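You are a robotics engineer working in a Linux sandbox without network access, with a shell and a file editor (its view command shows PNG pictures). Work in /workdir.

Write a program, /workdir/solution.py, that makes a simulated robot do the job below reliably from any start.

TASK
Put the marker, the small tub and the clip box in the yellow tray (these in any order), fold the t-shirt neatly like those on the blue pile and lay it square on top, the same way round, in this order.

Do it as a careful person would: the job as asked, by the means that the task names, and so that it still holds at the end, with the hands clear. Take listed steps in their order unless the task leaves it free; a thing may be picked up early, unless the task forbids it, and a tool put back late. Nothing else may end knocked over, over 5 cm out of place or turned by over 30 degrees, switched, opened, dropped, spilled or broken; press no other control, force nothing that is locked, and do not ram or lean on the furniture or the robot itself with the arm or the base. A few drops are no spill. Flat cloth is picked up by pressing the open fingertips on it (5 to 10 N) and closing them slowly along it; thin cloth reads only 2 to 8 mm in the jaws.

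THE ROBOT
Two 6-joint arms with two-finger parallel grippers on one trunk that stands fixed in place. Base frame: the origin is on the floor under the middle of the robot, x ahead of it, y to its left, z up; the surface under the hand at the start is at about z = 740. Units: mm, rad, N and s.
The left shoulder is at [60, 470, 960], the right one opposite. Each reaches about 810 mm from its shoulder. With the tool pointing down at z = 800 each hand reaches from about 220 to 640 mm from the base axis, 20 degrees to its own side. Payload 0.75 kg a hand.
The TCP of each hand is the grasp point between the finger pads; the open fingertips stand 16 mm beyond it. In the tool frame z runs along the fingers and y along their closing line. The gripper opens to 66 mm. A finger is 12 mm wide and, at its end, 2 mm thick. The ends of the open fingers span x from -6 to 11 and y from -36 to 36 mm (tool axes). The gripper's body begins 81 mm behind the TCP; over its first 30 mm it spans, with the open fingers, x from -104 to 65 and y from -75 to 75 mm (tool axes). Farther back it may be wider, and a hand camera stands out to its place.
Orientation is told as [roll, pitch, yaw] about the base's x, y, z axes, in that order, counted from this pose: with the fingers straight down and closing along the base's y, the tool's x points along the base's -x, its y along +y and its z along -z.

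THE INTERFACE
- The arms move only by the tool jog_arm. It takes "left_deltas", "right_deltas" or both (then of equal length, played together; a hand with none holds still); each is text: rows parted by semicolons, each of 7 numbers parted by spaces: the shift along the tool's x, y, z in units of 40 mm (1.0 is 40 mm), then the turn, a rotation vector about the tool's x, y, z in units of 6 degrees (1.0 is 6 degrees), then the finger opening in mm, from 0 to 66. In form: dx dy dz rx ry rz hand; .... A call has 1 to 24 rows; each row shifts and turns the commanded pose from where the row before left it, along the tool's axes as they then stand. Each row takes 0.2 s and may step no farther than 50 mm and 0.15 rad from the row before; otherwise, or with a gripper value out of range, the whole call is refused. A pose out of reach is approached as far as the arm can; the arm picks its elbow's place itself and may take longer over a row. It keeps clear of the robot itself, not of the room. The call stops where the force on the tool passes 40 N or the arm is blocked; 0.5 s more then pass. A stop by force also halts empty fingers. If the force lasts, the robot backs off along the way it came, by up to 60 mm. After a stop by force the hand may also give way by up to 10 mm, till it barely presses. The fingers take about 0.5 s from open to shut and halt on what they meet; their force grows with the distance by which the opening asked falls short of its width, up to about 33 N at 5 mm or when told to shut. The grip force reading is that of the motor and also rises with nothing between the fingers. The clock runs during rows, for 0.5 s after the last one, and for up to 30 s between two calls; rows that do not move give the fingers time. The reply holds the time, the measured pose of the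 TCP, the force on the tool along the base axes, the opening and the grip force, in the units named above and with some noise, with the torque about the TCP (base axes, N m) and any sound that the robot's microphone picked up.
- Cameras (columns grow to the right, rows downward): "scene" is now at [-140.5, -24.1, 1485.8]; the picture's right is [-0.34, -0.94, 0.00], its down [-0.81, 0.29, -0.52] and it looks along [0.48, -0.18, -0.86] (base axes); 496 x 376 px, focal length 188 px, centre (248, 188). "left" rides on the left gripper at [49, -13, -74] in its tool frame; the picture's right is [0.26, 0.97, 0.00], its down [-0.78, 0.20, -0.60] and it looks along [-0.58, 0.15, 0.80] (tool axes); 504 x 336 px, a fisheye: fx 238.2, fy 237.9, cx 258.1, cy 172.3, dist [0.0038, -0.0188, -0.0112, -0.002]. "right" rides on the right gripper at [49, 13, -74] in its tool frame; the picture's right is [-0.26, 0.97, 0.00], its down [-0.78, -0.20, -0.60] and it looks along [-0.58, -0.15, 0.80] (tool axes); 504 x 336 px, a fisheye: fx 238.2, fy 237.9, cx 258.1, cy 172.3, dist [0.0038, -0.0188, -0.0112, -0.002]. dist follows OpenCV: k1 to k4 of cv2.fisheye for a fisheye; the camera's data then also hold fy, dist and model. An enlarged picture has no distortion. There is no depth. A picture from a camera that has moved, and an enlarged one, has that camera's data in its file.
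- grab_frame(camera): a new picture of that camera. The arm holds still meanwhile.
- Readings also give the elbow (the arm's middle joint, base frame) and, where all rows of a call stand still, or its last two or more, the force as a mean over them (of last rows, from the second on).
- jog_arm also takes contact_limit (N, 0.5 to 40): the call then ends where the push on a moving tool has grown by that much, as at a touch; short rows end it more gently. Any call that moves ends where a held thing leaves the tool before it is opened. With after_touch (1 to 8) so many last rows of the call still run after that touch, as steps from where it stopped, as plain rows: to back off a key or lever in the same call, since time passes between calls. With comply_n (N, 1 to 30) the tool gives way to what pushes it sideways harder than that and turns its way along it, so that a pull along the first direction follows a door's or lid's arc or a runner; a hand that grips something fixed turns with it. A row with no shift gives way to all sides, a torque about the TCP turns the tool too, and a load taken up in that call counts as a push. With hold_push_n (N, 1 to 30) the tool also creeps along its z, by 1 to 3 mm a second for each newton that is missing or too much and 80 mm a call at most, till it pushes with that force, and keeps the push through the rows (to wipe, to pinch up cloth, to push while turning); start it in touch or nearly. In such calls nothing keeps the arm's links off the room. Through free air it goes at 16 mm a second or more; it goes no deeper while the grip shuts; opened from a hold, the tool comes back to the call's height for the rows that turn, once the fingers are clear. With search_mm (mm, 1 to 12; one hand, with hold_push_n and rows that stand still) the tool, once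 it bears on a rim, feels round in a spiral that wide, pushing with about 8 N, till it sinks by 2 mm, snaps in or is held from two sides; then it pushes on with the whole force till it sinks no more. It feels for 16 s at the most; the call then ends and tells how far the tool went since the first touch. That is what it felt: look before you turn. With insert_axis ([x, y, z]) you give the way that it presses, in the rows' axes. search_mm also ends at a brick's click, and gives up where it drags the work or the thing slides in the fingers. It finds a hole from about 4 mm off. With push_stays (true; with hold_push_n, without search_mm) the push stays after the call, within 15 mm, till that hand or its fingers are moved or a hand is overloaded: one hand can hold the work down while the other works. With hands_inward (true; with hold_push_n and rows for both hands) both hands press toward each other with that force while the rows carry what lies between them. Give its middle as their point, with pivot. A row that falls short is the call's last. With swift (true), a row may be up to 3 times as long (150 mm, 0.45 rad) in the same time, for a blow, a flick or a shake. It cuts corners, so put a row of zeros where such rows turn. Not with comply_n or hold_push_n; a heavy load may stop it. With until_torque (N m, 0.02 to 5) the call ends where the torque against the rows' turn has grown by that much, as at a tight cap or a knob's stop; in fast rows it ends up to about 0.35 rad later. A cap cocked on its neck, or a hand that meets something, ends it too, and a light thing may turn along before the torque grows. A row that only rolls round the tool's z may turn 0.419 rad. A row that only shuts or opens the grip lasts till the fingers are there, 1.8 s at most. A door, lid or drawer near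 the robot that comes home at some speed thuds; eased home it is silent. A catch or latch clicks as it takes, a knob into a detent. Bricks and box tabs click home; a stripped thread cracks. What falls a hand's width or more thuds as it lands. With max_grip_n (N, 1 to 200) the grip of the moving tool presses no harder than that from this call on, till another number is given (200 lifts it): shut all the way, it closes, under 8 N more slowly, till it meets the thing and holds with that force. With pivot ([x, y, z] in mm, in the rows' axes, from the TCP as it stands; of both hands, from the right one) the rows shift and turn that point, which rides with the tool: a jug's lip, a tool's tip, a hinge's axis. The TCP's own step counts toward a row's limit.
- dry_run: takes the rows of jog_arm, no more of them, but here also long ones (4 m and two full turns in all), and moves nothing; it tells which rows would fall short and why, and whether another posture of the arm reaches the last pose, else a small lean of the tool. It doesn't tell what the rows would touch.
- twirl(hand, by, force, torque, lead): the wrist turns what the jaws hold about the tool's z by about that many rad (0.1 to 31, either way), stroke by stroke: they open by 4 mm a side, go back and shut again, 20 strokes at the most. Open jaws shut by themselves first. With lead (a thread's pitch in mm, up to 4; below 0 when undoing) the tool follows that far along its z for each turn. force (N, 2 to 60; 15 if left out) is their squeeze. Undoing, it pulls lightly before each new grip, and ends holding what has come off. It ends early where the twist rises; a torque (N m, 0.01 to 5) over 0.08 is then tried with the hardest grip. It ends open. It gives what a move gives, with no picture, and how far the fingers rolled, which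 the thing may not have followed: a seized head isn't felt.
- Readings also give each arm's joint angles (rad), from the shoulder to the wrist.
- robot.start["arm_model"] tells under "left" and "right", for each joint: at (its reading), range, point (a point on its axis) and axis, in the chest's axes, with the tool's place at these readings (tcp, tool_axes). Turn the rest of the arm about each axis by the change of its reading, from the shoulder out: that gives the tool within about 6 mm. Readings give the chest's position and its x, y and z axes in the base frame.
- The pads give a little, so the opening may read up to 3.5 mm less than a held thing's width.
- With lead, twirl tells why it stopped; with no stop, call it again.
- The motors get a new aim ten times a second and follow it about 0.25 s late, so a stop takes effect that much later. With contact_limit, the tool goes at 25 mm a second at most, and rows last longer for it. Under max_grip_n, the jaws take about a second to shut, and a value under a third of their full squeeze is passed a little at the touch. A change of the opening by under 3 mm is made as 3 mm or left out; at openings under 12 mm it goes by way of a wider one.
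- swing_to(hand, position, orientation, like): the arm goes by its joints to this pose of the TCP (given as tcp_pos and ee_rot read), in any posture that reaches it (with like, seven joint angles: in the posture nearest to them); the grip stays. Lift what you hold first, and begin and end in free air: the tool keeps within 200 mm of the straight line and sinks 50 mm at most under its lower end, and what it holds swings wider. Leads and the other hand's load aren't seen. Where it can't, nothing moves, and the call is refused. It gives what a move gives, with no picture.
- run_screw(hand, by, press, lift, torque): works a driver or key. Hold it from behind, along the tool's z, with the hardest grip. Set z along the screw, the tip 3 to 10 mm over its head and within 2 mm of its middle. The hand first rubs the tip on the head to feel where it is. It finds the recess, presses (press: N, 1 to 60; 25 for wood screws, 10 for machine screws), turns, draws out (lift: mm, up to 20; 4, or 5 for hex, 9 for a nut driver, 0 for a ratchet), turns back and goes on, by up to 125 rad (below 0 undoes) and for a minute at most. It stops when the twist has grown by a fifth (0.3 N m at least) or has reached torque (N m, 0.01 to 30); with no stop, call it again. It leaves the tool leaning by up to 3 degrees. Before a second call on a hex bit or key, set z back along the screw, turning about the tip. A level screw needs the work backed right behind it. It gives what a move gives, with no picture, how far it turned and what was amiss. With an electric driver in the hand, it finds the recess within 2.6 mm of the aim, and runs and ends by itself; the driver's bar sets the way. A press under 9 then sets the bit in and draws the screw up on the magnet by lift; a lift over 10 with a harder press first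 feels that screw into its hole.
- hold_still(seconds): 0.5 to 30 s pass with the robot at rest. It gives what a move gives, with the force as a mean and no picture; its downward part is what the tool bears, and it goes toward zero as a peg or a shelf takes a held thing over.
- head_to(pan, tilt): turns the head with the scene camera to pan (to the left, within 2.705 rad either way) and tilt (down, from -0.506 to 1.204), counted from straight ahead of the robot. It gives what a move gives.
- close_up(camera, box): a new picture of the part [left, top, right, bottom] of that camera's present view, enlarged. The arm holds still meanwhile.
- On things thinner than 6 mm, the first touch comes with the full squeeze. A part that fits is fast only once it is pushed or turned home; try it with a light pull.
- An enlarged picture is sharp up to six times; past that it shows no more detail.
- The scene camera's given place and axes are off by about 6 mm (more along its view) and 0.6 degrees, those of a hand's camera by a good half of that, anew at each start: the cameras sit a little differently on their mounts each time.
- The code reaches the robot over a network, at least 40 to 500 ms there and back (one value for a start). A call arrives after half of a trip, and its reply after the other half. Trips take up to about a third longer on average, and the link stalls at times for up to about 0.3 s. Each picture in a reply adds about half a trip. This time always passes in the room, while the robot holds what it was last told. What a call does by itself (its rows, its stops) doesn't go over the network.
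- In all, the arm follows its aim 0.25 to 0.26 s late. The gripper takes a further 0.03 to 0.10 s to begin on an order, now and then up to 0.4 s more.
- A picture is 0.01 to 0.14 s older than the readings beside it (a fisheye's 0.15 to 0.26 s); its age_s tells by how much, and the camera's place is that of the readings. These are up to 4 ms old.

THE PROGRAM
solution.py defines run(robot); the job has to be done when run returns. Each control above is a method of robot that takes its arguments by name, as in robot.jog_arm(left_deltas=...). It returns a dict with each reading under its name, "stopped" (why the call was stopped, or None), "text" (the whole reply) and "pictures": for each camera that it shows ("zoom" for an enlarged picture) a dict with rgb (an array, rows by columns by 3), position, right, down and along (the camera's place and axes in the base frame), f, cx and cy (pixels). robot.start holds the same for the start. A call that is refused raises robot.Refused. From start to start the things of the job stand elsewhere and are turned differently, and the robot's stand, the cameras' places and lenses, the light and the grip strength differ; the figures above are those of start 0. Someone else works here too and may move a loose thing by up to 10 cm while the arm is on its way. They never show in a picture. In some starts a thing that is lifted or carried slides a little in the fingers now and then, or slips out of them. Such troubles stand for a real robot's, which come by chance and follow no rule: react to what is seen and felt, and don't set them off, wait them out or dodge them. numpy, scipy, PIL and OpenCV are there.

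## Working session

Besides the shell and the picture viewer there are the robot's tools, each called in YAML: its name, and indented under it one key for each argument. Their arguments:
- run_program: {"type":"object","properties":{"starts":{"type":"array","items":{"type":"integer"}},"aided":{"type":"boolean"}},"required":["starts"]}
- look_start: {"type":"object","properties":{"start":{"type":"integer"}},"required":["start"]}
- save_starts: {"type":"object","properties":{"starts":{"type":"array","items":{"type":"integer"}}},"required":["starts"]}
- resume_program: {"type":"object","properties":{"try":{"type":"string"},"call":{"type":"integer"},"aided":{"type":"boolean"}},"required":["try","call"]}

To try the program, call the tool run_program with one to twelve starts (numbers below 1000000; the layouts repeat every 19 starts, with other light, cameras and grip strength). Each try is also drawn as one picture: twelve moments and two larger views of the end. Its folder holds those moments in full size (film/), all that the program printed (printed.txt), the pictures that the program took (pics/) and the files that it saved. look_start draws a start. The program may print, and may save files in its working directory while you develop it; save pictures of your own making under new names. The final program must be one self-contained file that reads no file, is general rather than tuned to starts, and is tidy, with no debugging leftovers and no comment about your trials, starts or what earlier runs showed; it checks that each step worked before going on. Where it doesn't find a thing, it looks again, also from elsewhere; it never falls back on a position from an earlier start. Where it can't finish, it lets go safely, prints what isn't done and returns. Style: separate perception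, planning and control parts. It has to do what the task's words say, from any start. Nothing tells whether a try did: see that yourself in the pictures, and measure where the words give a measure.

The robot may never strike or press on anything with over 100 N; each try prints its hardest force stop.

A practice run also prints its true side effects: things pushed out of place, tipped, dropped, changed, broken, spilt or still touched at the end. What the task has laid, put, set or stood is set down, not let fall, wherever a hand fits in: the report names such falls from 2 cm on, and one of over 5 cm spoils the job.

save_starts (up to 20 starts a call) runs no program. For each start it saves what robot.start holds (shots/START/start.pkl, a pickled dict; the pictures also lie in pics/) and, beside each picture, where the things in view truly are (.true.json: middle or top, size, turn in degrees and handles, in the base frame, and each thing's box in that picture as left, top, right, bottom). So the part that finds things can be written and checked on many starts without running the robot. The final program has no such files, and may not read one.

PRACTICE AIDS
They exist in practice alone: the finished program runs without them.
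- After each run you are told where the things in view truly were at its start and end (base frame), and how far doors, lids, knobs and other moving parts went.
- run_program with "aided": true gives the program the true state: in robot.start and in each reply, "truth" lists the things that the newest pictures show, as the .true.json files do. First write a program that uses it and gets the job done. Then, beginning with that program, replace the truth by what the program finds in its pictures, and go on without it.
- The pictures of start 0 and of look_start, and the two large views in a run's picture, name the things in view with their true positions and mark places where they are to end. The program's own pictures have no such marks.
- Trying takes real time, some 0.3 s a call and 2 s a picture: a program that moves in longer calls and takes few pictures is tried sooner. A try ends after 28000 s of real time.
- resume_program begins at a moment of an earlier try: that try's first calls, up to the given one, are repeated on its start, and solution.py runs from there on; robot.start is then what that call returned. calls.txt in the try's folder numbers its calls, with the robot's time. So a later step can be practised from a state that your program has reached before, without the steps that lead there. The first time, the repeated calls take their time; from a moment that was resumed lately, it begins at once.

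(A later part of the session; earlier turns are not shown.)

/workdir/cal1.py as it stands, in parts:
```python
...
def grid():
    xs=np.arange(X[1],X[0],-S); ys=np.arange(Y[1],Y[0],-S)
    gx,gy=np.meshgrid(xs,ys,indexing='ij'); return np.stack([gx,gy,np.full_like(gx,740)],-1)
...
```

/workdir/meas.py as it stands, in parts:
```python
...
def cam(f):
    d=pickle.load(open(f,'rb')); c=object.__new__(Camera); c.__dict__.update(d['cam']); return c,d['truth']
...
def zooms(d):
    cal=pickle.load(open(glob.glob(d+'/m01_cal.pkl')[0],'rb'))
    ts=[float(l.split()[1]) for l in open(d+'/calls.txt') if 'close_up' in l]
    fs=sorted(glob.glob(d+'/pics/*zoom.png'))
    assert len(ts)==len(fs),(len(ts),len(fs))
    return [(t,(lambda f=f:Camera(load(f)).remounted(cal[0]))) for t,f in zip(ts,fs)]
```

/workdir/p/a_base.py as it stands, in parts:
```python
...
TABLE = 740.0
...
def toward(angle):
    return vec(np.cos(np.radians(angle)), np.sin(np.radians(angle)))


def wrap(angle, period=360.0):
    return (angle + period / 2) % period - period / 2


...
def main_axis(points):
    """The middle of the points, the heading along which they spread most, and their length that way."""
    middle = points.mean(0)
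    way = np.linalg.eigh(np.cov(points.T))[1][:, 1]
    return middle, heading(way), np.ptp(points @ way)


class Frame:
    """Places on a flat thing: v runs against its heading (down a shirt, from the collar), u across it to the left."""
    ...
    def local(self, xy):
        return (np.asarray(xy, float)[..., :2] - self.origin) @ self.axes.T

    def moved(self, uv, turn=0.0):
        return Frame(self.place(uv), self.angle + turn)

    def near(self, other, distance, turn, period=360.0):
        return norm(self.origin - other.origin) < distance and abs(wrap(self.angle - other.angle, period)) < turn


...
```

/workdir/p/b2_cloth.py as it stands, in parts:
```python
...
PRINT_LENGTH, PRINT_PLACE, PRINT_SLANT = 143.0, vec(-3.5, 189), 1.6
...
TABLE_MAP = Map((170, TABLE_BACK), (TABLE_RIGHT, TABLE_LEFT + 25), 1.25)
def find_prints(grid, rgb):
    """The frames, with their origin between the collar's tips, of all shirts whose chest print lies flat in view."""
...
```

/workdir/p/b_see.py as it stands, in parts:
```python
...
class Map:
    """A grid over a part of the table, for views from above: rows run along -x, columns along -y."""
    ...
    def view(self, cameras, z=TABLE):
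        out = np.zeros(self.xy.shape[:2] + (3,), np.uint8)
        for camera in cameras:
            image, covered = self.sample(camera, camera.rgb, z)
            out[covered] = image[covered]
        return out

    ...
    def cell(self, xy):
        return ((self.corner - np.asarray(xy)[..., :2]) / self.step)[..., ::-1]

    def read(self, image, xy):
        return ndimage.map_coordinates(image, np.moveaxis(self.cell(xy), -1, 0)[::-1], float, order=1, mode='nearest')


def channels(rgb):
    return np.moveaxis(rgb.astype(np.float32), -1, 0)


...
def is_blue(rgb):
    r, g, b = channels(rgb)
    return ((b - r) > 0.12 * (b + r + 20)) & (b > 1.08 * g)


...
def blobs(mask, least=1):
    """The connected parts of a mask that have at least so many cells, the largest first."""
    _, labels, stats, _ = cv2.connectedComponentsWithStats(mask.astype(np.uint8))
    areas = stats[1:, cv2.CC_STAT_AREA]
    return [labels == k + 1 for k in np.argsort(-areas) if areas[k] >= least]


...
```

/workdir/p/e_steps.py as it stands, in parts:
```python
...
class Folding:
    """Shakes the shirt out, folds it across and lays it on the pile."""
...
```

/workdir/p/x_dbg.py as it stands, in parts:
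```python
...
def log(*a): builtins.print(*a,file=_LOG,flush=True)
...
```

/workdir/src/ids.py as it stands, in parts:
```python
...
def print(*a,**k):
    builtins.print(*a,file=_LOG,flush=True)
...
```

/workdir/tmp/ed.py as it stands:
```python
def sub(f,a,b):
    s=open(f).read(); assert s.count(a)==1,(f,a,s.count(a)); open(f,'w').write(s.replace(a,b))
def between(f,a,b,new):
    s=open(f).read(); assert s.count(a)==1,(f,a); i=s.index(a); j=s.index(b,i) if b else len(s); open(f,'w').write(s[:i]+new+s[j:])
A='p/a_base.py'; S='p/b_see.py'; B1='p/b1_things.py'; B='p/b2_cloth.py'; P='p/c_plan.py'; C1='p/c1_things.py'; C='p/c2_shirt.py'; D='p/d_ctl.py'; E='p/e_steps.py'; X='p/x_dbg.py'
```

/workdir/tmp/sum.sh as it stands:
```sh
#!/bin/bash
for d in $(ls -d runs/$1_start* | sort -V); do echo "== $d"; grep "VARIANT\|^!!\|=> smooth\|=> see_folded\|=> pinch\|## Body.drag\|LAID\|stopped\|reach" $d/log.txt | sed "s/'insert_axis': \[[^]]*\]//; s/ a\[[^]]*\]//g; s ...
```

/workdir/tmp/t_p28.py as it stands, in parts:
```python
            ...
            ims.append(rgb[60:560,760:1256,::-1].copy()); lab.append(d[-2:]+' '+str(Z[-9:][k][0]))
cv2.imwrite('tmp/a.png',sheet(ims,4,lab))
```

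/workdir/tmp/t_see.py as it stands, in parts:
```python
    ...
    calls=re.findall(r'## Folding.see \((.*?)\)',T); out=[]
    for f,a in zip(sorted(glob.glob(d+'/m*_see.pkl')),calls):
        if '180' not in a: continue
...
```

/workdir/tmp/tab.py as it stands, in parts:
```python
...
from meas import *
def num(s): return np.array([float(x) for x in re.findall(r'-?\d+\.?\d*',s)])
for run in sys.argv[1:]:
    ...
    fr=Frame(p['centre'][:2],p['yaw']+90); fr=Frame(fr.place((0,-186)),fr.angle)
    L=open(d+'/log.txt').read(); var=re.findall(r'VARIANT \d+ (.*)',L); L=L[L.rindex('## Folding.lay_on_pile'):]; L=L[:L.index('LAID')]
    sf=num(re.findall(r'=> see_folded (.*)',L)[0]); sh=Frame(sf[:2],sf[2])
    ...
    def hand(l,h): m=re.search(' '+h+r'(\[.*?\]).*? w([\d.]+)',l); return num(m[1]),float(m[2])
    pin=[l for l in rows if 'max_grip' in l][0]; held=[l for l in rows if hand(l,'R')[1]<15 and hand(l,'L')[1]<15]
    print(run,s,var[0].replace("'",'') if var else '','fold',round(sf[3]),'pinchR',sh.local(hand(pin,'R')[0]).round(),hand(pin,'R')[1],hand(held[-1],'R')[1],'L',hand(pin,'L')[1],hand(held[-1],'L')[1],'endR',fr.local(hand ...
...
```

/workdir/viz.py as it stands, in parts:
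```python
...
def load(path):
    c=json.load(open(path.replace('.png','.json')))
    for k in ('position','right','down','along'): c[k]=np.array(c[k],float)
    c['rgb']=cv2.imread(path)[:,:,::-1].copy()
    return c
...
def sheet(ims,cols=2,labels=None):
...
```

View /workdir/tmp/b.png

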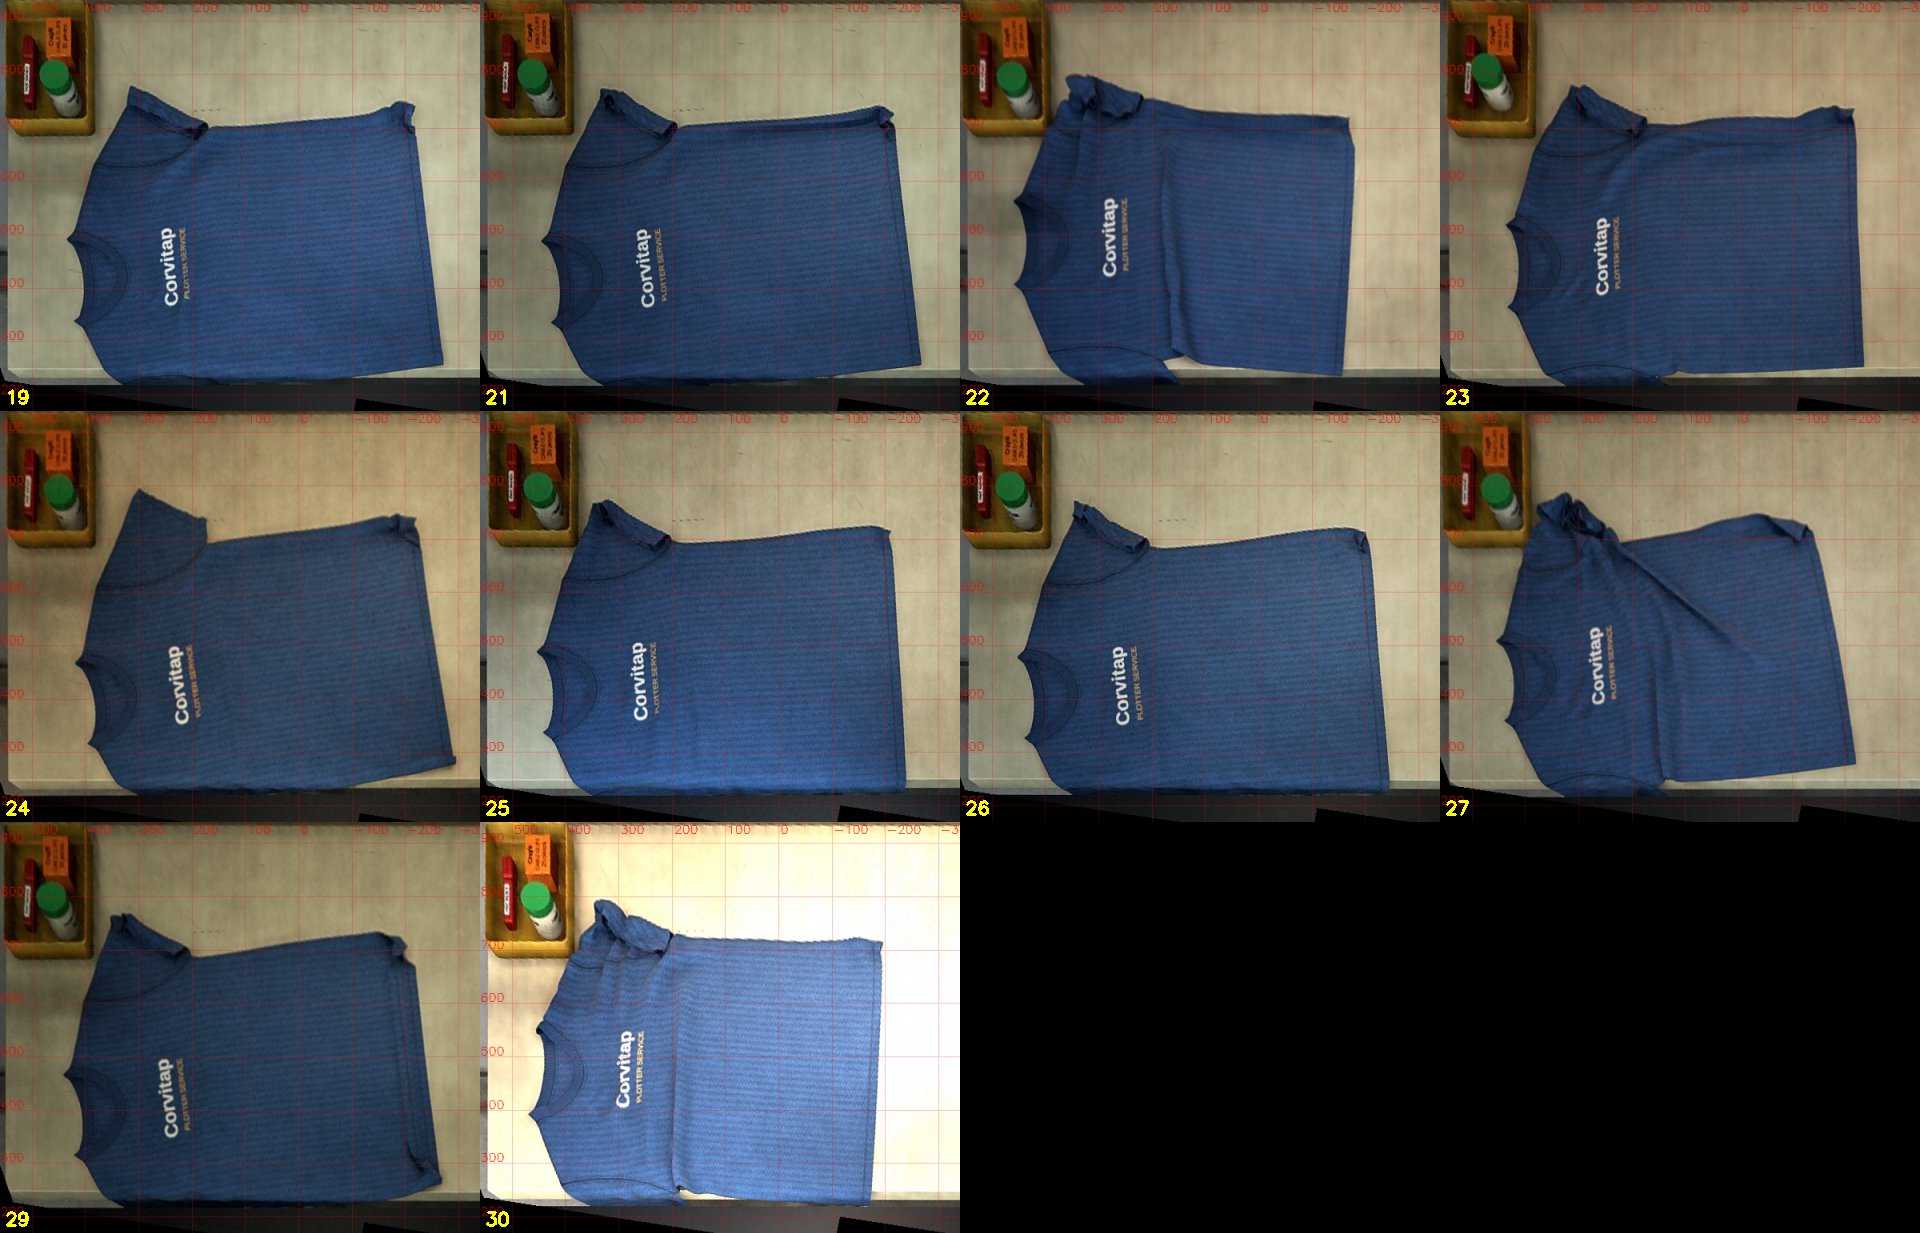

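```bash
cd /workdir && python3 - <<'EOF'
import sys; sys.path.insert(0,'.')
from meas import *
def num(s): return np.array([float(x) for x in re.findall(r'-?\d+\.?\d*',s)])
ims=[];lab=[]
for s in (19,21,22,23,24,25,26,27,29,30,20):
    d=f'runs/024_start{s}'
    Ls=pickle.load(open(sorted(glob.glob(d+'/m*_see.pkl'))[0],'rb'))
    cams=[]
    for l in Ls:
        c=object.__new__(Camera); c.__dict__.update(l['cam']); cams.append(c)
    L=open(d+'/log.txt').read(); L=L[L.index('## Folding.pinch'):]
    h=num(re.search(r'left:H\((.*?)\)',L)[1]); 
    rows=[l for l in L.split('\n') if l.startswith('  #') and 'L[' in l]
    k=[i for i,l in enumerate(rows) if 'max_grip' in l][0]
    pre=num(re.search(r' L(\[.*?\])',rows[k-1])[1]); post=num(re.search(r' L(\[.*?\])',rows[k])[1]); w=[re.search(r' L\[.*? w([\d.]+)',r)[1] for r in rows[k:k+5]]
    G=Map((330,560),(-130,90),.5)
    im=G.view(cams,TABLE+4)[:,:,::-1].copy(); im=np.clip(255*(im/255.)**0.7,0,255).astype(np.uint8)
    for sg in (-1,1): cv2.circle(im,tuple(G.cell(pre[:2]+sg*28*toward(h[2]+90)).astype(int).tolist()),6,(0,0,255),1)
    cv2.circle(im,tuple(G.cell(post[:2]).astype(int).tolist()),3,(0,255,0),-1)
    ims.append(im); lab.append(f'{s} '+' '.join(w)); print(s,h,pre,post,w)
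cv2.imwrite('tmp/b.png',sheet(ims,4,lab))
G=Map((230,800),(-560,90),.7); cv2.imwrite('tmp/a.png',np.clip(255*(G.view(cams,TABLE+4)[:,:,::-1]/255.)**0.7,0,255).astype(np.uint8))
EOF
```

```text
19 [415. -10. -41.   4.  -4.] [416. -11. 745.] [415. -16. 745.] ['8.1', '4.6', '4.1', '4.1', '4.1']
21 [414. -10. -41.   4.  -4.] [417. -13. 742.] [417. -17. 742.] ['7.8', '7.0', '4.1', '4.1', '4.1']
22 [414. -11. -41.   4.  -4.] [415. -15. 741.] [414. -20. 741.] ['5.4', '5.1', '5.1', '5.1', '4.9']
23 [416. -11. -41.   5.  -4.] [421. -15. 742.] [423. -18. 742.] ['7.6', '4.2', '4.2', '4.2', '4.2']
24 [418. -11. -41.   5.  -4.] [418. -15. 746.] [419. -18. 746.] ['8.2', '7.6', '3.9', '3.8', '3.6']
25 [416.  -8. -41.   4.  -4.] [417. -11. 742.] [420. -14. 742.] ['4.6', '4.5', '4.3', '4.0', '4.0']
26 [414. -12. -41.   5.  -4.] [415. -15. 745.] [416. -18. 744.] ['6.2', '6.0', '4.8', '4.8', '4.8']
27 [415. -11. -41.   5.  -4.] [416. -17. 743.] [418. -21. 743.] ['4.1', '4.1', '4.1', '4.1', '3.9']
29 [414.  -9. -41.   4.  -3.] [415. -14. 744.] [415. -18. 744.] ['6.7', '6.4', '3.8', '3.7', '3.7']
30 [415. -10. -41.   4.  -4.] [416. -13. 743.] [416. -19. 743.] ['6.3', '5.9', '5.0', '5.2', '4.9']
20 [411. -12. -41.   4.  -4.] [412. -15. 745.] [413. -19. 745.] ['4.3', '4.3', '4.1', '3.8', '3.8']
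```

View /workdir/tmp/b.png

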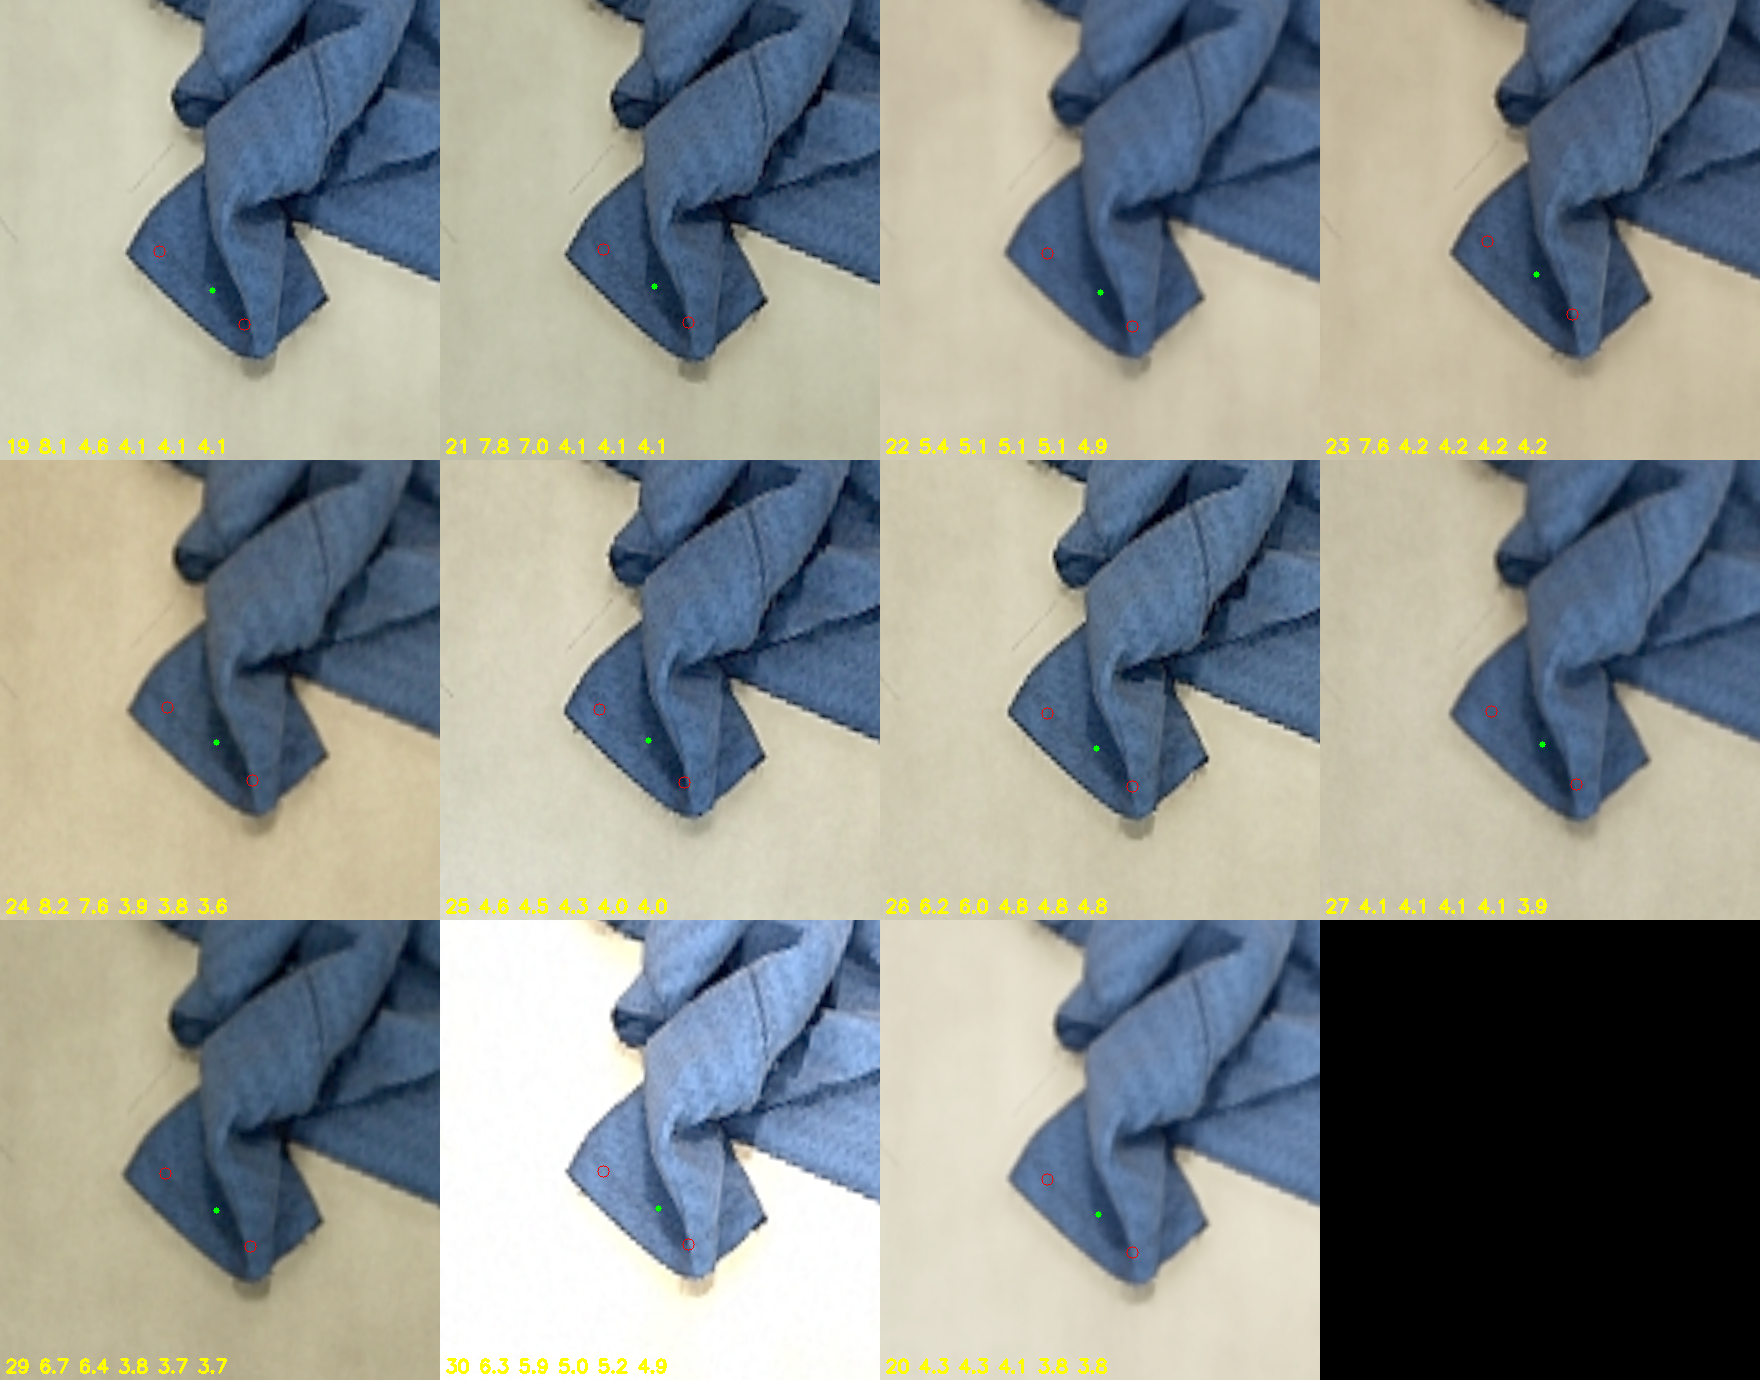

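View /workdir/tmp/a.png

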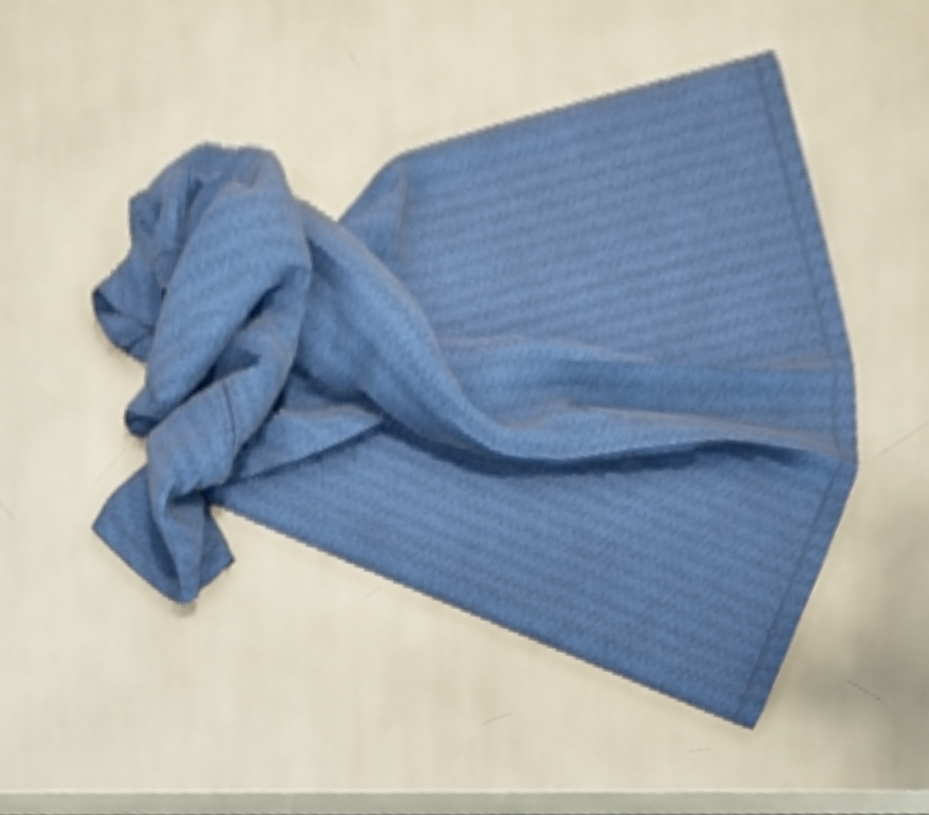

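```bash
cd /workdir && sed -n '/## Folding.fold_across/,/## Pile.put_back/p' runs/024_start30/log.txt | sed "s/'insert_axis': \[[^]]*\]//; s/(the readings.*//" | cut -c1-420 | head -30;  tail -45 runs/024_start29/log.txt | head -14 | cut -c1-330; grep -h "## Folding.pinch" runs/02[34]*/log.txt | grep "2.8" | cut -c1-100; grep -h "body" runs/02[34]*/log.txt | sed 's/.*\(L\[[^]]*\]\).*\(R\[[^]]*\]\).*reach/\1 \2/' | cut -c1-250
```

```text
## Folding.fold_across (F(471,466;87.5), hem[682. 679. 676.]) call 180 t 228.6 real 645
## Folding.pinch ({left:H(634,84;-7;[37. -5.]), right:H(272,120;13;[25.  6.])}, {left:2.8, right:2.8}, None) call 180 t 228.6 real 645
  #181 t=231.9 r=648 n=7 {'swift': True} L[633.  87. 846.] e[-1.  3. -4.] a[ 0. -0. -0.] F[-7.  7. -0.] w56.0 R[268. 119. 847.] e[-4. -1. -3.] a[-1. -0.  0.] F[ -2. -12.  -1.] w56.0 
  #183 t=233.2 r=650 n=2 {} L[634.  85. 769.] e[0. 0. 0.] a[0. 0. 0.] F[ 2. -2.  2.] w56.0 R[270. 119. 775.] e[0. 0. 0.] a[0. 0. 0.] F[1. 2. 1.] w56.0  right hand out of reach, approached as far as the arm can: row 2 (row 2: the arm would meet the robot's body; short by 4.0 mm and 0.0 rad)
  #185 t=234.3 r=651 n=2 {} L[633.  85. 760.] e[0. 0. 0.] a[0. 0. 0.] F[1. 0. 2.] w56.0 R[270. 118. 772.] e[0. 0. 0.] a[0. 0. 0.] F[-0.  1.  2.] w56.0  right hand out of reach, approached as far as the arm can: row 1 (row 1: the arm would meet the robot's body; short by 13.0 mm and 0.0 rad)
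  #186 t=235.8 r=659 n=3 {'hold_push_n': 10, } L[633.  85. 748.] e[ -0.   0. -12.] a[ 0.  0. -0.] F[-7.  6.  5.] w55.8 R[270. 120. 769.] e[ 1.  2. -4.] a[ 1. -0.  0.] F[1. 2. 9.] w56.0 
  #187 t=237.2 r=675 n=3 {'hold_push_n': 10, } L[636.  83. 747.] e[ 3. -3. -0.] a[-0. -1. -0.] F[-8.  7.  9.] w56.0 R[270. 120. 768.] e[ 0.  0. -0.] a[ 1. -0.  0.] F[ 1.  0. 12.] w56.0 
  #188 t=243.1 r=742 n=2 {'max_grip_n': 200, 'hold_push_n': 10, } L[641.  80. 747.] e[ 4. -3. -0.] a[-1. -2. -0.] F[-4.  2. 12.] w4.0 R[271. 120. 768.] e[ 1.  0. -1.] a[ 1. -0. -0.] F[ 1.  5. 12.] w0.0 
  #189 t=244.6 r=758 n=2 {} R[271. 120. 768.] e[ 0. -0.  0.] a[ 1. -0. -0.] F[ -1. -10.   9.] w61.9 
  #190 t=245.7 r=770 n=2 {} R[270. 110. 768.] e[ -1. -10. -27.] a[-2.  0. -0.] F[ 3. 12. -1.] w61.9 
  #192 t=247.7 r=791 n=1 {} R[269. 119. 772.] e[-3. -1.  4.] a[-1.  0.  0.] F[-0.  1.  2.] w61.9 
  #193 t=248.6 r=801 n=1 {} R[273. 119. 767.] e[ 1. -1. -1.] a[-0.  0. -0.] F[-1. -6.  3.] w61.9 
  #194 t=249.7 r=814 n=2 {} R[276. 117. 741.] e[ 4. -3. -1.] a[-1. -0. -0.] F[-1. -8.  4.] w61.9 
  #195 t=251.0 r=831 n=3 {'hold_push_n': 12, } R[277. 120. 741.] e[ 5.  0. -1.] a[ 0. -1. -0.] F[ -3. -11.  10.] w62.3 
  #196 t=256.9 r=897 n=2 {'max_grip_n': 200, 'hold_push_n': 12, } R[280. 124. 741.] e[ 3.  4. -0.] a[ 1. -1.  0.] F[ 1.  4. 15.] w6.8 
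  #197 t=258.4 r=917 n=4 {} L[630.  88. 763.] e[-10.   8. -39.] a[1. 2. 0.] F[ 8. -7. -4.] w4.0 R[275. 110. 754.] e[ -5. -14. -42.] a[-3.  0. -0.] F[ 3.  6. -3.] w5.8 
=> pinch {left:H(634,84;-7;[37. -5.]), right:H(272,120;13;[25.  6.])}
  #201 t=268.3 r=1014 n=32 {} L[ 244.  409. 1177.] e[ 4. -3. -3.] a[ 1.  1. -0.] F[ 2. -2.  2.] w3.8 R[ 242.   53. 1168.] e[  2.   5. -12.] a[-1.  0. -0.] F[-1. -4. -5.] w5.6 
  #202 t=269.5 r=1023 n=2 {} L[ 243.  409. 1177.] e[ 3. -3. -3.] a[ 1.  1. -0.] F[ 2. -2.  2.] w3.8 R[ 242.   53. 1169.] e[  2.   5. -11.] a[-1. -0. -0.] F[-0. -3. -4.] w5.6 
  #204 t=276.2 r=1096 n=26 {} L[562. 411. 766.] e[-6. -1. -2.] a[0. 1. 0.] F[-6.  2.  2.] w3.8 R[562.  45. 764.] e[-6. -3. -4.] a[-0.  1. -0.] F[-6. -7.  3.] w5.6 
  #205 t=277.5 r=1108 n=2 {} L[562. 412. 766.] e[-6. -0. -2.] a[0. 1. 0.] F[-3.  2.  1.] w21.8 R[564.  46. 765.] e[-4. -2. -3.] a[-0.  0. -0.] F[-2. -3.  2.] w21.6 
  #206 t=279.3 r=1123 n=5 {} L[563. 414. 885.] e[ -5.   2. -23.] a[1. 3. 0.] F[-0. -1. -3.] w21.8 R[563.  45. 869.] e[ -5.  -3. -39.] a[-2.  2.  0.] F[ 1.  0. -2.] w21.6 
## Folding.see_folded () call 206 t 279.3 real 1123
## Folding.see (12, 180) call 206 t 279.3 real 1123
  #207 t=281.4 r=1126 n=6 {'swift': True} L[343. 481. 973.] e[ 3.  1. -7.] a[0. 1. 0.] F[4. 1. 1.] w21.8 R[ 343. -475.  969.] e[  3.   5. -11.] a[1. 1. 1.] F[ 4. -1.  1.] w21.6 
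=> see (<<run_path>.Cloth object at 0x7f6c2d3b6780>, F(217,203;185.8))
=> see_folded (F(217,203;185.8), 370.5)
=> fold_across None
## Pile.find ([ 622.7 -719. ]) call 209 t 281.4 real 1127
  #210 t=283.8 r=1129 n=3 {'swift': True} R[ 129. -717. 1066.] e[-1.  3. -4.] a[ 1. -0. -0.] F[-1.  3. -4.] w21.6 
  #235 t=308.3 r=1673 n=6 {'swift': True} R[ 132. -721. 1067.] e[ 2. -1. -3.] a[ 1. -0. -1.] F[-2.  2. -3.] w65.6 
=> find F(637,-774;-8.9)
PILE []
!! Pile put_back Failure('the pile is not back in its place')
## Folding.put_down () call 236 t 308.3 real 1674
=> put_down None
  #237 t=309.8 r=1675 n=3 {'swift': True} R[ 332. -493.  982.] e[ -8. -13.   2.] a[ 0.  1. -1.] F[-3.  2. -1.] w65.6 
## Tidying.slide (F(343,158;1.5)) call 238 t 309.8 real 1676
## Tidying.find (tray) call 238 t 309.8 real 1676
=> find F(798,461;89.7)
## Tidying.find (tray, [797.8 460.7], 250) call 239 t 309.8 real 1677
=> find F(797,462;89.8)
  #241 t=312.3 r=1679 n=5 {'swift': True} L[687. 456. 863.] e[-2. -7. -7.] a[-1.  0. -0.] F[-10.  -0.  -0.] w30.1 
  #242 t=313.3 r=1681 n=2 {} L[689. 456. 800.] e[-0. -7.  0.] a[-1. -0. -0.] F[ 1. -1.  1.] w30.1 
## Folding.pinch ({left:H(625,94;1;[37.  0.]), right:H(272,68;6;[1. 0.])}, {left:2.8, right:2.8}) ca
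## Folding.pinch ({left:H(562,80;-179;[24.  1.]), right:H(314,86;9;[18.  3.])}, {left:2.6, right:5.0
## Folding.pinch ({left:H(626,79;-4;[38. -3.]), right:H(272,51;6;[0. 0.])}, {left:2.8, right:2.8}) c
## Folding.pinch ({left:H(631,79;-9;[36. -6.]), right:H(272,18;11;[0. 0.])}, {left:2.8, right:2.8}) 
## Folding.pinch ({left:H(648,98;-11;[36. -7.]), right:H(279,77;4;[8. 1.])}, {left:2.8, right:2.8}) 
## Folding.pinch ({left:H(628,95;1;[38.  1.]), right:H(272,64;6;[0. 0.])}, {left:2.8, right:2.8}) ca
## Folding.pinch ({left:H(659,84;-26;[ 35. -17.]), right:H(289,67;4;[4. 0.])}, {left:2.8, right:2.8}
## Folding.pinch ({left:H(633,90;-2;[38. -1.]), right:H(272,47;8;[0. 0.])}, {left:2.8, right:2.8}) c
## Folding.pinch ({left:H(558,88;-179;[20.  0.]), right:H(307,96;9;[18.  3.])}, {left:2.6, right:5.0
## Folding.pinch ({left:H(647,101;-9;[36. -6.]), right:H(277,103;6;[20.  2.])}, {left:2.8, right:2.8
## Folding.pinch ({left:H(628,79;-7;[37. -4.]), right:H(272,35;8;[0. 0.])}, {left:2.8, right:2.8}) c
## Folding.pinch ({left:H(581,84;-178;[32.  1.]), right:H(322,88;10;[18.  3.])}, {left:2.6, right:5.
## Folding.pinch ({left:H(641,96;-5;[37. -3.]), right:H(272,70;5;[2. 0.])}, {left:2.8, right:2.8}) c
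## Folding.pinch ({left:H(627,82;-5;[37. -3.]), right:H(272,55;5;[0. 0.])}, {left:2.8, right:2.8}, N
## Folding.pinch ({left:H(560,84;-178;[23.  1.]), right:H(312,86;10;[20.  4.])}, {left:2.6, right:5.
## Folding.pinch ({left:H(634,86;-8;[36. -5.]), right:H(272,58;7;[0. 0.])}, {left:2.8, right:2.8}, N
## Folding.pinch ({left:H(562,83;-178;[23.  1.]), right:H(324,88;10;[20.  3.])}, {left:2.6, right:5.
## Folding.pinch ({left:H(661,87;-25;[ 36. -17.]), right:H(291,104;10;[23.  4.])}, {left:2.8, right:
## Folding.pinch ({left:H(634,71;-13;[37. -8.]), right:H(272,76;2;[7. 0.])}, {left:2.8, right:2.8}, 
## Folding.pinch ({left:H(626,76;-6;[37. -4.]), right:H(272,34;9;[0. 0.])}, {left:2.8, right:2.8}, N
## Folding.pinch ({left:H(622,91;-1;[37. -0.]), right:H(272,84;4;[12.  1.])}, {left:2.8, right:2.8},
## Folding.pinch ({left:H(616,95;5;[38.  3.]), right:H(272,80;5;[9. 1.])}, {left:2.8, right:2.8}, No
## Folding.pinch ({left:H(651,100;-9;[37. -6.]), right:H(281,81;6;[11.  1.])}, {left:2.8, right:2.8}
## Folding.pinch ({left:H(622,87;-2;[37. -1.]), right:H(272,60;8;[0. 0.])}, {left:2.8, right:2.8}, N
## Folding.pinch ({left:H(634,84;-7;[37. -5.]), right:H(272,120;13;[25.  6.])}, {left:2.8, right:2.8
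L[634.  85. 769.] R[270. 119. 775.], approached as far as the arm can: row 2 (row 2: the arm would meet the robot's body; short by 4.0 mm and 0.0 rad)
L[633.  85. 760.] R[270. 118. 772.], approached as far as the arm can: row 1 (row 1: the arm would meet the robot's body; short by 13.0 mm and 0.0 rad)
```

```bash
cd /workdir && cat tmp/t_see.py; cat fake.py | head -60; cat mock.py; ls shots | head -40
```

```text
import sys; sys.path.insert(0,'.')
from meas import *
def ascam(l):
    c=object.__new__(Camera); c.__dict__.update(l['cam']); return c
for run in sys.argv[1:]:
  for d in sorted(glob.glob(f'runs/{run}*'),key=lambda d:int(re.findall(r'start(\d+)',d)[0])):
    T=open(d+'/log.txt').read()
    calls=re.findall(r'## Folding.see \((.*?)\)',T); out=[]
    for f,a in zip(sorted(glob.glob(d+'/m*_see.pkl')),calls):
        if '180' not in a: continue
        L=pickle.load(open(f,'rb')); rgb=TABLE_MAP.view([ascam(l) for l in L],752)
        P=find_prints(TABLE_MAP,rgb); pile=[p for p in P if abs(wrap(p.angle))<60]
        ig=np.all(abs(pile[0].moved((0,186)).local(TABLE_MAP.xy))<vec(168,211),-1) if pile else False
        cl=Cloth(TABLE_MAP,rgb,ig); o=[]
        for r in P:
            if abs(wrap(r.angle-180))<35:
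                sh,share=cl.fit(NECK,Frame(r.origin,180+wrap(r.angle-180))); o.append('rough(%.0f,%.0f,%.1f) fit(%.0f,%.0f,%.1f) %.2f'%(*r.origin,r.angle%360,*sh.origin,sh.angle,share))
        out.append(str(o))
    print(d[5:],*out)
DRAW=False
_T={t['name']:t for t in M.truth if 'centre' in t}
def _fr(n,d):
    t=_T.get(n); return Frame(t['centre'][:2],wrap(t['yaw']+90,180)) if t else d
ST={TRAY:Frame((360,190),8),TUB:_fr('small tub',Frame((600,300),0)),BOX:_fr('clip box',Frame((600,200),20)),MARKER:_fr('marker',Frame((600,100),70))}
locate=lambda kind,cam:ST[kind]
def around(cls,name,before=None,after=None):
    f=getattr(cls,name)
    def g(s,*a,**k):
        if before: before(s,*a)
        o=f(s,*a,**k)
        if after: after(s,*a)
        return o
    setattr(cls,name,g)
def _put(s,item,*a): ST[item.kind]=Frame(ST[TRAY].place(item.slot),ST[TRAY].angle)
around(Tidying,'put_in',lambda s,item,*a:setattr(M,'held',item.width),_put)
GOAL=[None]
def _sl(s,goal): M.held=2.4; GOAL[0]=goal
def _rel(s):
    if GOAL[0]: ST[TRAY]=GOAL[0]; GOAL[0]=None
around(Tidying,'slide',_sl); around(Tidying,'release',None,_rel)
PL=[Frame((490+145*float(os.environ.get('X',0.5)),-740),float(os.environ.get('A',10)))]
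Pile.candidates=lambda s,c:[PL[0]]
around(Body,'drag',None,lambda s,a,b,h,o:h>20 and PL.__setitem__(0,PILE_BETWEEN.moved((20,10),3) if len(a)==1 else PILE_BETWEEN))
_pp=plan_push
def plan_push(*a):
    path,end=_pp(*a); PL[0]=end; print('push',show(a),'->',show(end),'contact',a[0].local(path[0].origin).round()); return path,end
R='/workdir/runs/019_start7/pics/%03d_zoom.png'
def stage(*k): M.stage=[load(R%i) for i in k]; M.k=1
def _shake(s): M.held=5.5; M.stage=[M.z[2],M.z[1]]; M.k=1
around(Folding,'shake_out',_shake)
around(Folding,'let_go',None,lambda s,*a:stage(*NEXT.pop(0)))
NEXT=[(122,123),(144,),(182,)]
around(Folding,'lay_on_pile',lambda s:stage(144))
import sys,os,pickle,json,runpy,numpy as np,glob,cv2
from scipy.spatial.transform import Rotation as Rot
from viz import load
R0=np.diag([-1.,1,-1])
class Refused(Exception): pass
class Mock:
    Refused=Refused
    def __init__(s,st):
        s.start=pickle.load(open(f'/workdir/shots/{st}/start.pkl','rb')); s.truth=json.load(open(f'/workdir/shots/{st}/pics/000_scene.true.json'))['things']; s.start['truth']=s.truth
        s.p={h:np.array(s.start[h+'_tcp_pos']) for h in('left','right')}; s.R={h:Rot.from_euler('xyz',s.start[h+'_ee_rot']).as_matrix()@R0 for h in s.p}; s.w={h:66 for h in s.p}; s.t=0; s.held=0; s.stage='table'
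        s.z=[load(f) for f in sorted(glob.glob('/workdir/runs/008_start0/pics/*zoom.png'))]; s.k=0; s.j6={h:None for h in s.p}
    def rep(s):
        r=dict(s.start,stopped=None,t=s.t,pictures={},text='')
        for h in s.p: r.update({h+'_tcp_pos':list(s.p[h]),h+'_ee_rot':list(Rot.from_matrix(s.R[h]@R0).as_euler('xyz')),h+'_gripper_width':max(s.w[h],s.held),h+'_finger_force':33 if s.w[h]<4 else 0})
        return r
    def jog_arm(s,swift=False,**k):
        for h in s.p:
            if h+'_deltas' not in k: continue
            rows=np.array([[float(x) for x in r.split()] for r in k[h+'_deltas'].split(';')]); assert len(rows)<=24
            worst=(0,); bad=None
            for r in rows:
                m=3 if swift else 1
                assert np.linalg.norm(r[:3])*40<=50*m and np.linalg.norm(r[3:6])*np.radians(6)<=.15*m and 0<=r[6]<=66,r
                s.p[h]=s.p[h]+s.R[h]@r[:3]*40; s.R[h]=s.R[h]@Rot.from_rotvec(r[3:6]*np.radians(6)).as_matrix(); s.w[h]=r[6]
                d=np.linalg.norm(s.p[h]-200*s.R[h][:,2]-[60,470 if h=='left' else -470,960])
                sh=np.array([60,470 if h=='left' else -470,960.]); J=G['joint_axes'](h,s.p[h],s.R[h]); a5=J[4][0]
                j6=np.degrees(np.arctan2(np.cross(a5,s.R[h][:,1])@s.R[h][:,2],a5@s.R[h][:,1]))
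                if s.j6[h] is not None: j6=s.j6[h]+(j6-s.j6[h]+180)%360-180
                s.j6[h]=j6; j5=np.degrees(np.arccos(np.clip(J[3][0]@s.R[h][:,2],-1,1))); j4=np.degrees(np.arccos(np.clip(a5@J[1][0],-1,1)))
                if abs(j6)>168 or j5<12 or j5>124 or j4>100: bad=(round(j4),round(j5),round(j6),s.p[h].round().tolist())
                worst=max(worst,(d,tuple(s.p[h].round().tolist())))
            if bad: print('JOINT',h,bad,'t',round(s.t))
            if worst[0]>603: print('REACH',h,worst[1],round(worst[0]),'t',round(s.t))
        s.t+=.2*len(rows)+.7; return s.rep()
    def swing_to(s,hand,position,orientation,like=None): s.j6[hand]=s.j6[hand] if like else None; s.p[hand]=np.array(position); s.R[hand]=Rot.from_euler('xyz',orientation).as_matrix()@R0; return s.rep()
    def head_to(s,**k): return s.rep()
    def hold_still(s,**k): return s.rep()
    def grab_frame(s,camera): return dict(pictures={camera:load('/workdir/runs/003_start0/pics/010_scene.png') if camera=='scene' else s.start['pictures'][camera]},truth=s.truth)
    def close_up(s,camera,box):
        assert 0<=box[0]<box[2]<=496 and 0<=box[1]<box[3]<=376,box
        s.k+=1; z=s.z[(s.k-1)%4] if s.stage=='table' else s.stage[s.k%len(s.stage)]
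        return dict(pictures={'zoom':z},truth=s.truth)
os.makedirs('tmp/mock',exist_ok=True); os.chdir('tmp/mock')
for st in sys.argv[1:]:
    g={'__name__':'sol'}; exec(compile(open('/workdir/solution.py').read(),'/workdir/solution.py','exec'),g); g['Calibration'].solve=lambda *a:True
    G=g; m=Mock(int(st)); g['M']=m; g['load']=load; exec(open('/workdir/fake.py').read(),g)
    g['run'](m); print(st,'ok',round(m.t))
0
1
10
11
12
13
14
15
16
17
18
2
3
4
5
6
7
8
9
```

```bash
cd /workdir && cp -r p old/p024 && cat > tmp/e1.py <<'EOF'
exec(open('tmp/ed.py').read())
between(B,'def find_prints(','class Cloth:','''def find_prints(grid, rgb):
    """The frames, with their origin between the collar's tips, of all shirts whose chest print is in view."""
    red, _, blue = channels(rgb)
    warmth, frames = (red + 5) / (blue + 5), []
    for cloth in blobs(is_blue(rgb), 20000 / grid.step ** 2):
        within = ndimage.binary_erosion(ndimage.binary_fill_holes(cloth), iterations=6)
        ink = within & (warmth > np.median(warmth[cloth]) + 0.2) & (red > 1.3 * np.median(red[cloth]))
        for patch in blobs(cv2.dilate(ink.astype(np.uint8), np.ones((int(24 / grid.step),) * 2)), 5000 / grid.step ** 2):
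            patch &= ink
            word = patch & (red > 0.6 * np.percentile(red[patch], 90)) & (warmth < 1.12 * np.median(warmth[patch & (blue >= np.percentile(blue[patch], 75))]))
            middle, along, length = main_axis(grid.xy[word])
            small_print = Frame(middle, along + 90).local(grid.xy[patch & (warmth >= np.percentile(warmth[patch], 88))])
            if abs(length - PRINT_LENGTH) < 40:
                angle = along + 90 + PRINT_SLANT + 180 * (np.median(small_print[:, 1]) < 0)
                frames.append(Frame(middle, wrap(angle)).moved(-PRINT_PLACE))
    return frames


''')
EOF
python3 tmp/e1.py; cat > tmp/t_pr.py <<'EOF'
import sys; sys.path.insert(0,'.')
from meas import *
old={'__name__':'builtins'}
for f in 'a_base b_see b1_things b2_cloth'.split(): exec(open(f'old/p024/{f}.py').read(),old)
def ascam(l):
    c=object.__new__(Camera); c.__dict__.update(l['cam']); return c
def fmt(F): return ' '.join('(%.0f,%.0f,%.1f)'%(*f.origin,f.angle) for f in F)
E=[];Eo=[]
for run in sys.argv[1:]:
  for d in sorted(glob.glob(f'runs/{run}*'),key=lambda d:int(re.findall(r'start(\d+)',d)[0])):
    fin=(glob.glob(d+'/m*_final.pkl') or ['z'])[0]
    for f in sorted(glob.glob(d+'/m*_pile.pkl')+glob.glob(d+'/m*_see.pkl')+glob.glob(d+'/m*_final.pkl')):
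        L=pickle.load(open(f,'rb')); L=L if isinstance(L,list) else [L]
        z=748 if 'see' in f else 774 if f<fin else 799
        rgb=TABLE_MAP.view([ascam(l) for l in L],z)
        a,b=old['find_prints'](TABLE_MAP,rgb),find_prints(TABLE_MAP,rgb)
        a.sort(key=lambda f:f.origin[1]); b.sort(key=lambda f:f.origin[1])
        same=len(a)==len(b) and all(x.near(y,6,1.5) for x,y in zip(a,b))
        if not same: print(f[5:],'old',fmt(a),'new',fmt(b))
        P=[t for t in L[-1]['truth'] or [] if t['name'].startswith('folded') and t['centre'][2]>760]
        if P and z==774:
            tr=Frame(P[0]['centre'][:2],P[0]['yaw']+90)
            for F,out in ((a,Eo),(b,E)):
                for x in F:
                    x=x.moved((0,186))
                    if x.near(tr,50,20): out.append([*tr.local(x.origin),x.angle-tr.angle])
for e in (Eo,E): e=np.array(e); print(len(e),e.mean(0).round(1),e.std(0).round(1),abs(e).max(0).round(1))
EOF
time python3 tmp/t_pr.py 023 024
```

```text
024_start19/m18_pile.pkl old (708,-751,4.5) new (584,-783,-79.9) (709,-752,4.2)
024_start21/m14_final.pkl old (608,-214,-20.8) new (609,-220,-22.4)
024_start21/m15_pile.pkl old (608,-215,-20.9) new (609,-221,-22.7)
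024_start29/m18_pile.pkl old (715,-415,44.8) new (716,-416,44.7) (422,-413,-178.2)
30 [0.1 2.3 0.6] [1.3 2.6 0.6] [3.2 9.4 1.8]
30 [1.2 1.8 0.4] [1.3 2.1 0.4] [3.1 7.2 1.3]
real	0m33.801s
user	0m31.076s
sys	0m3.660s
```

```bash
cd /workdir && cat > tmp/t_pr2.py <<'EOF'
import sys; sys.path.insert(0,'.')
from meas import *
ims=[];lab=[]
def show(c,z,name):
    rgb=TABLE_MAP.view([c],z); red,_,blue=channels(rgb); warmth=(red+5)/(blue+5); out=rgb.copy()
    for cloth in blobs(is_blue(rgb),20000/1.25**2):
        within=ndimage.binary_erosion(ndimage.binary_fill_holes(cloth),iterations=6)
        out[within&(warmth>np.median(warmth[cloth])+.2)&(red>1.3*np.median(red[cloth]))]=(255,0,0)
    F=find_prints(TABLE_MAP,rgb); print(name,[(f.origin.round(),round(f.angle,1)) for f in F])
    ims.append(np.vstack([rgb[80:560,760:1256,::-1],out[80:560,760:1256,::-1]])); lab.append(name)
show(cam('runs/024_start19/m18_pile.pkl')[0],799,'19'); show(cam('runs/024_start29/m18_pile.pkl')[0],799,'29')
Z=zooms('runs/024_start28'); show(Z[-2][1](),774,'28')
Z=zooms('runs/024_start23')
for t,f in Z[-22:]:
    c=f()
    if 320<t<366 and is_blue(TABLE_MAP.view([c],799))[:,900:].sum()>30000: show(c,799,'23 %.0f'%t); break
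cv2.imwrite('tmp/a.png',sheet(ims,4,lab))
EOF
python3 tmp/t_pr2.py
```

```text
19 [(array([ 709., -752.]), np.float64(4.2)), (array([ 584., -783.]), np.float64(-79.9))]
29 [(array([ 716., -416.]), np.float64(44.7)), (array([ 422., -413.]), np.float64(-178.2))]
28 [(array([ 713., -772.]), np.float64(-16.8))]
23 347 [(array([ 715., -523.]), np.float64(12.9))]
```

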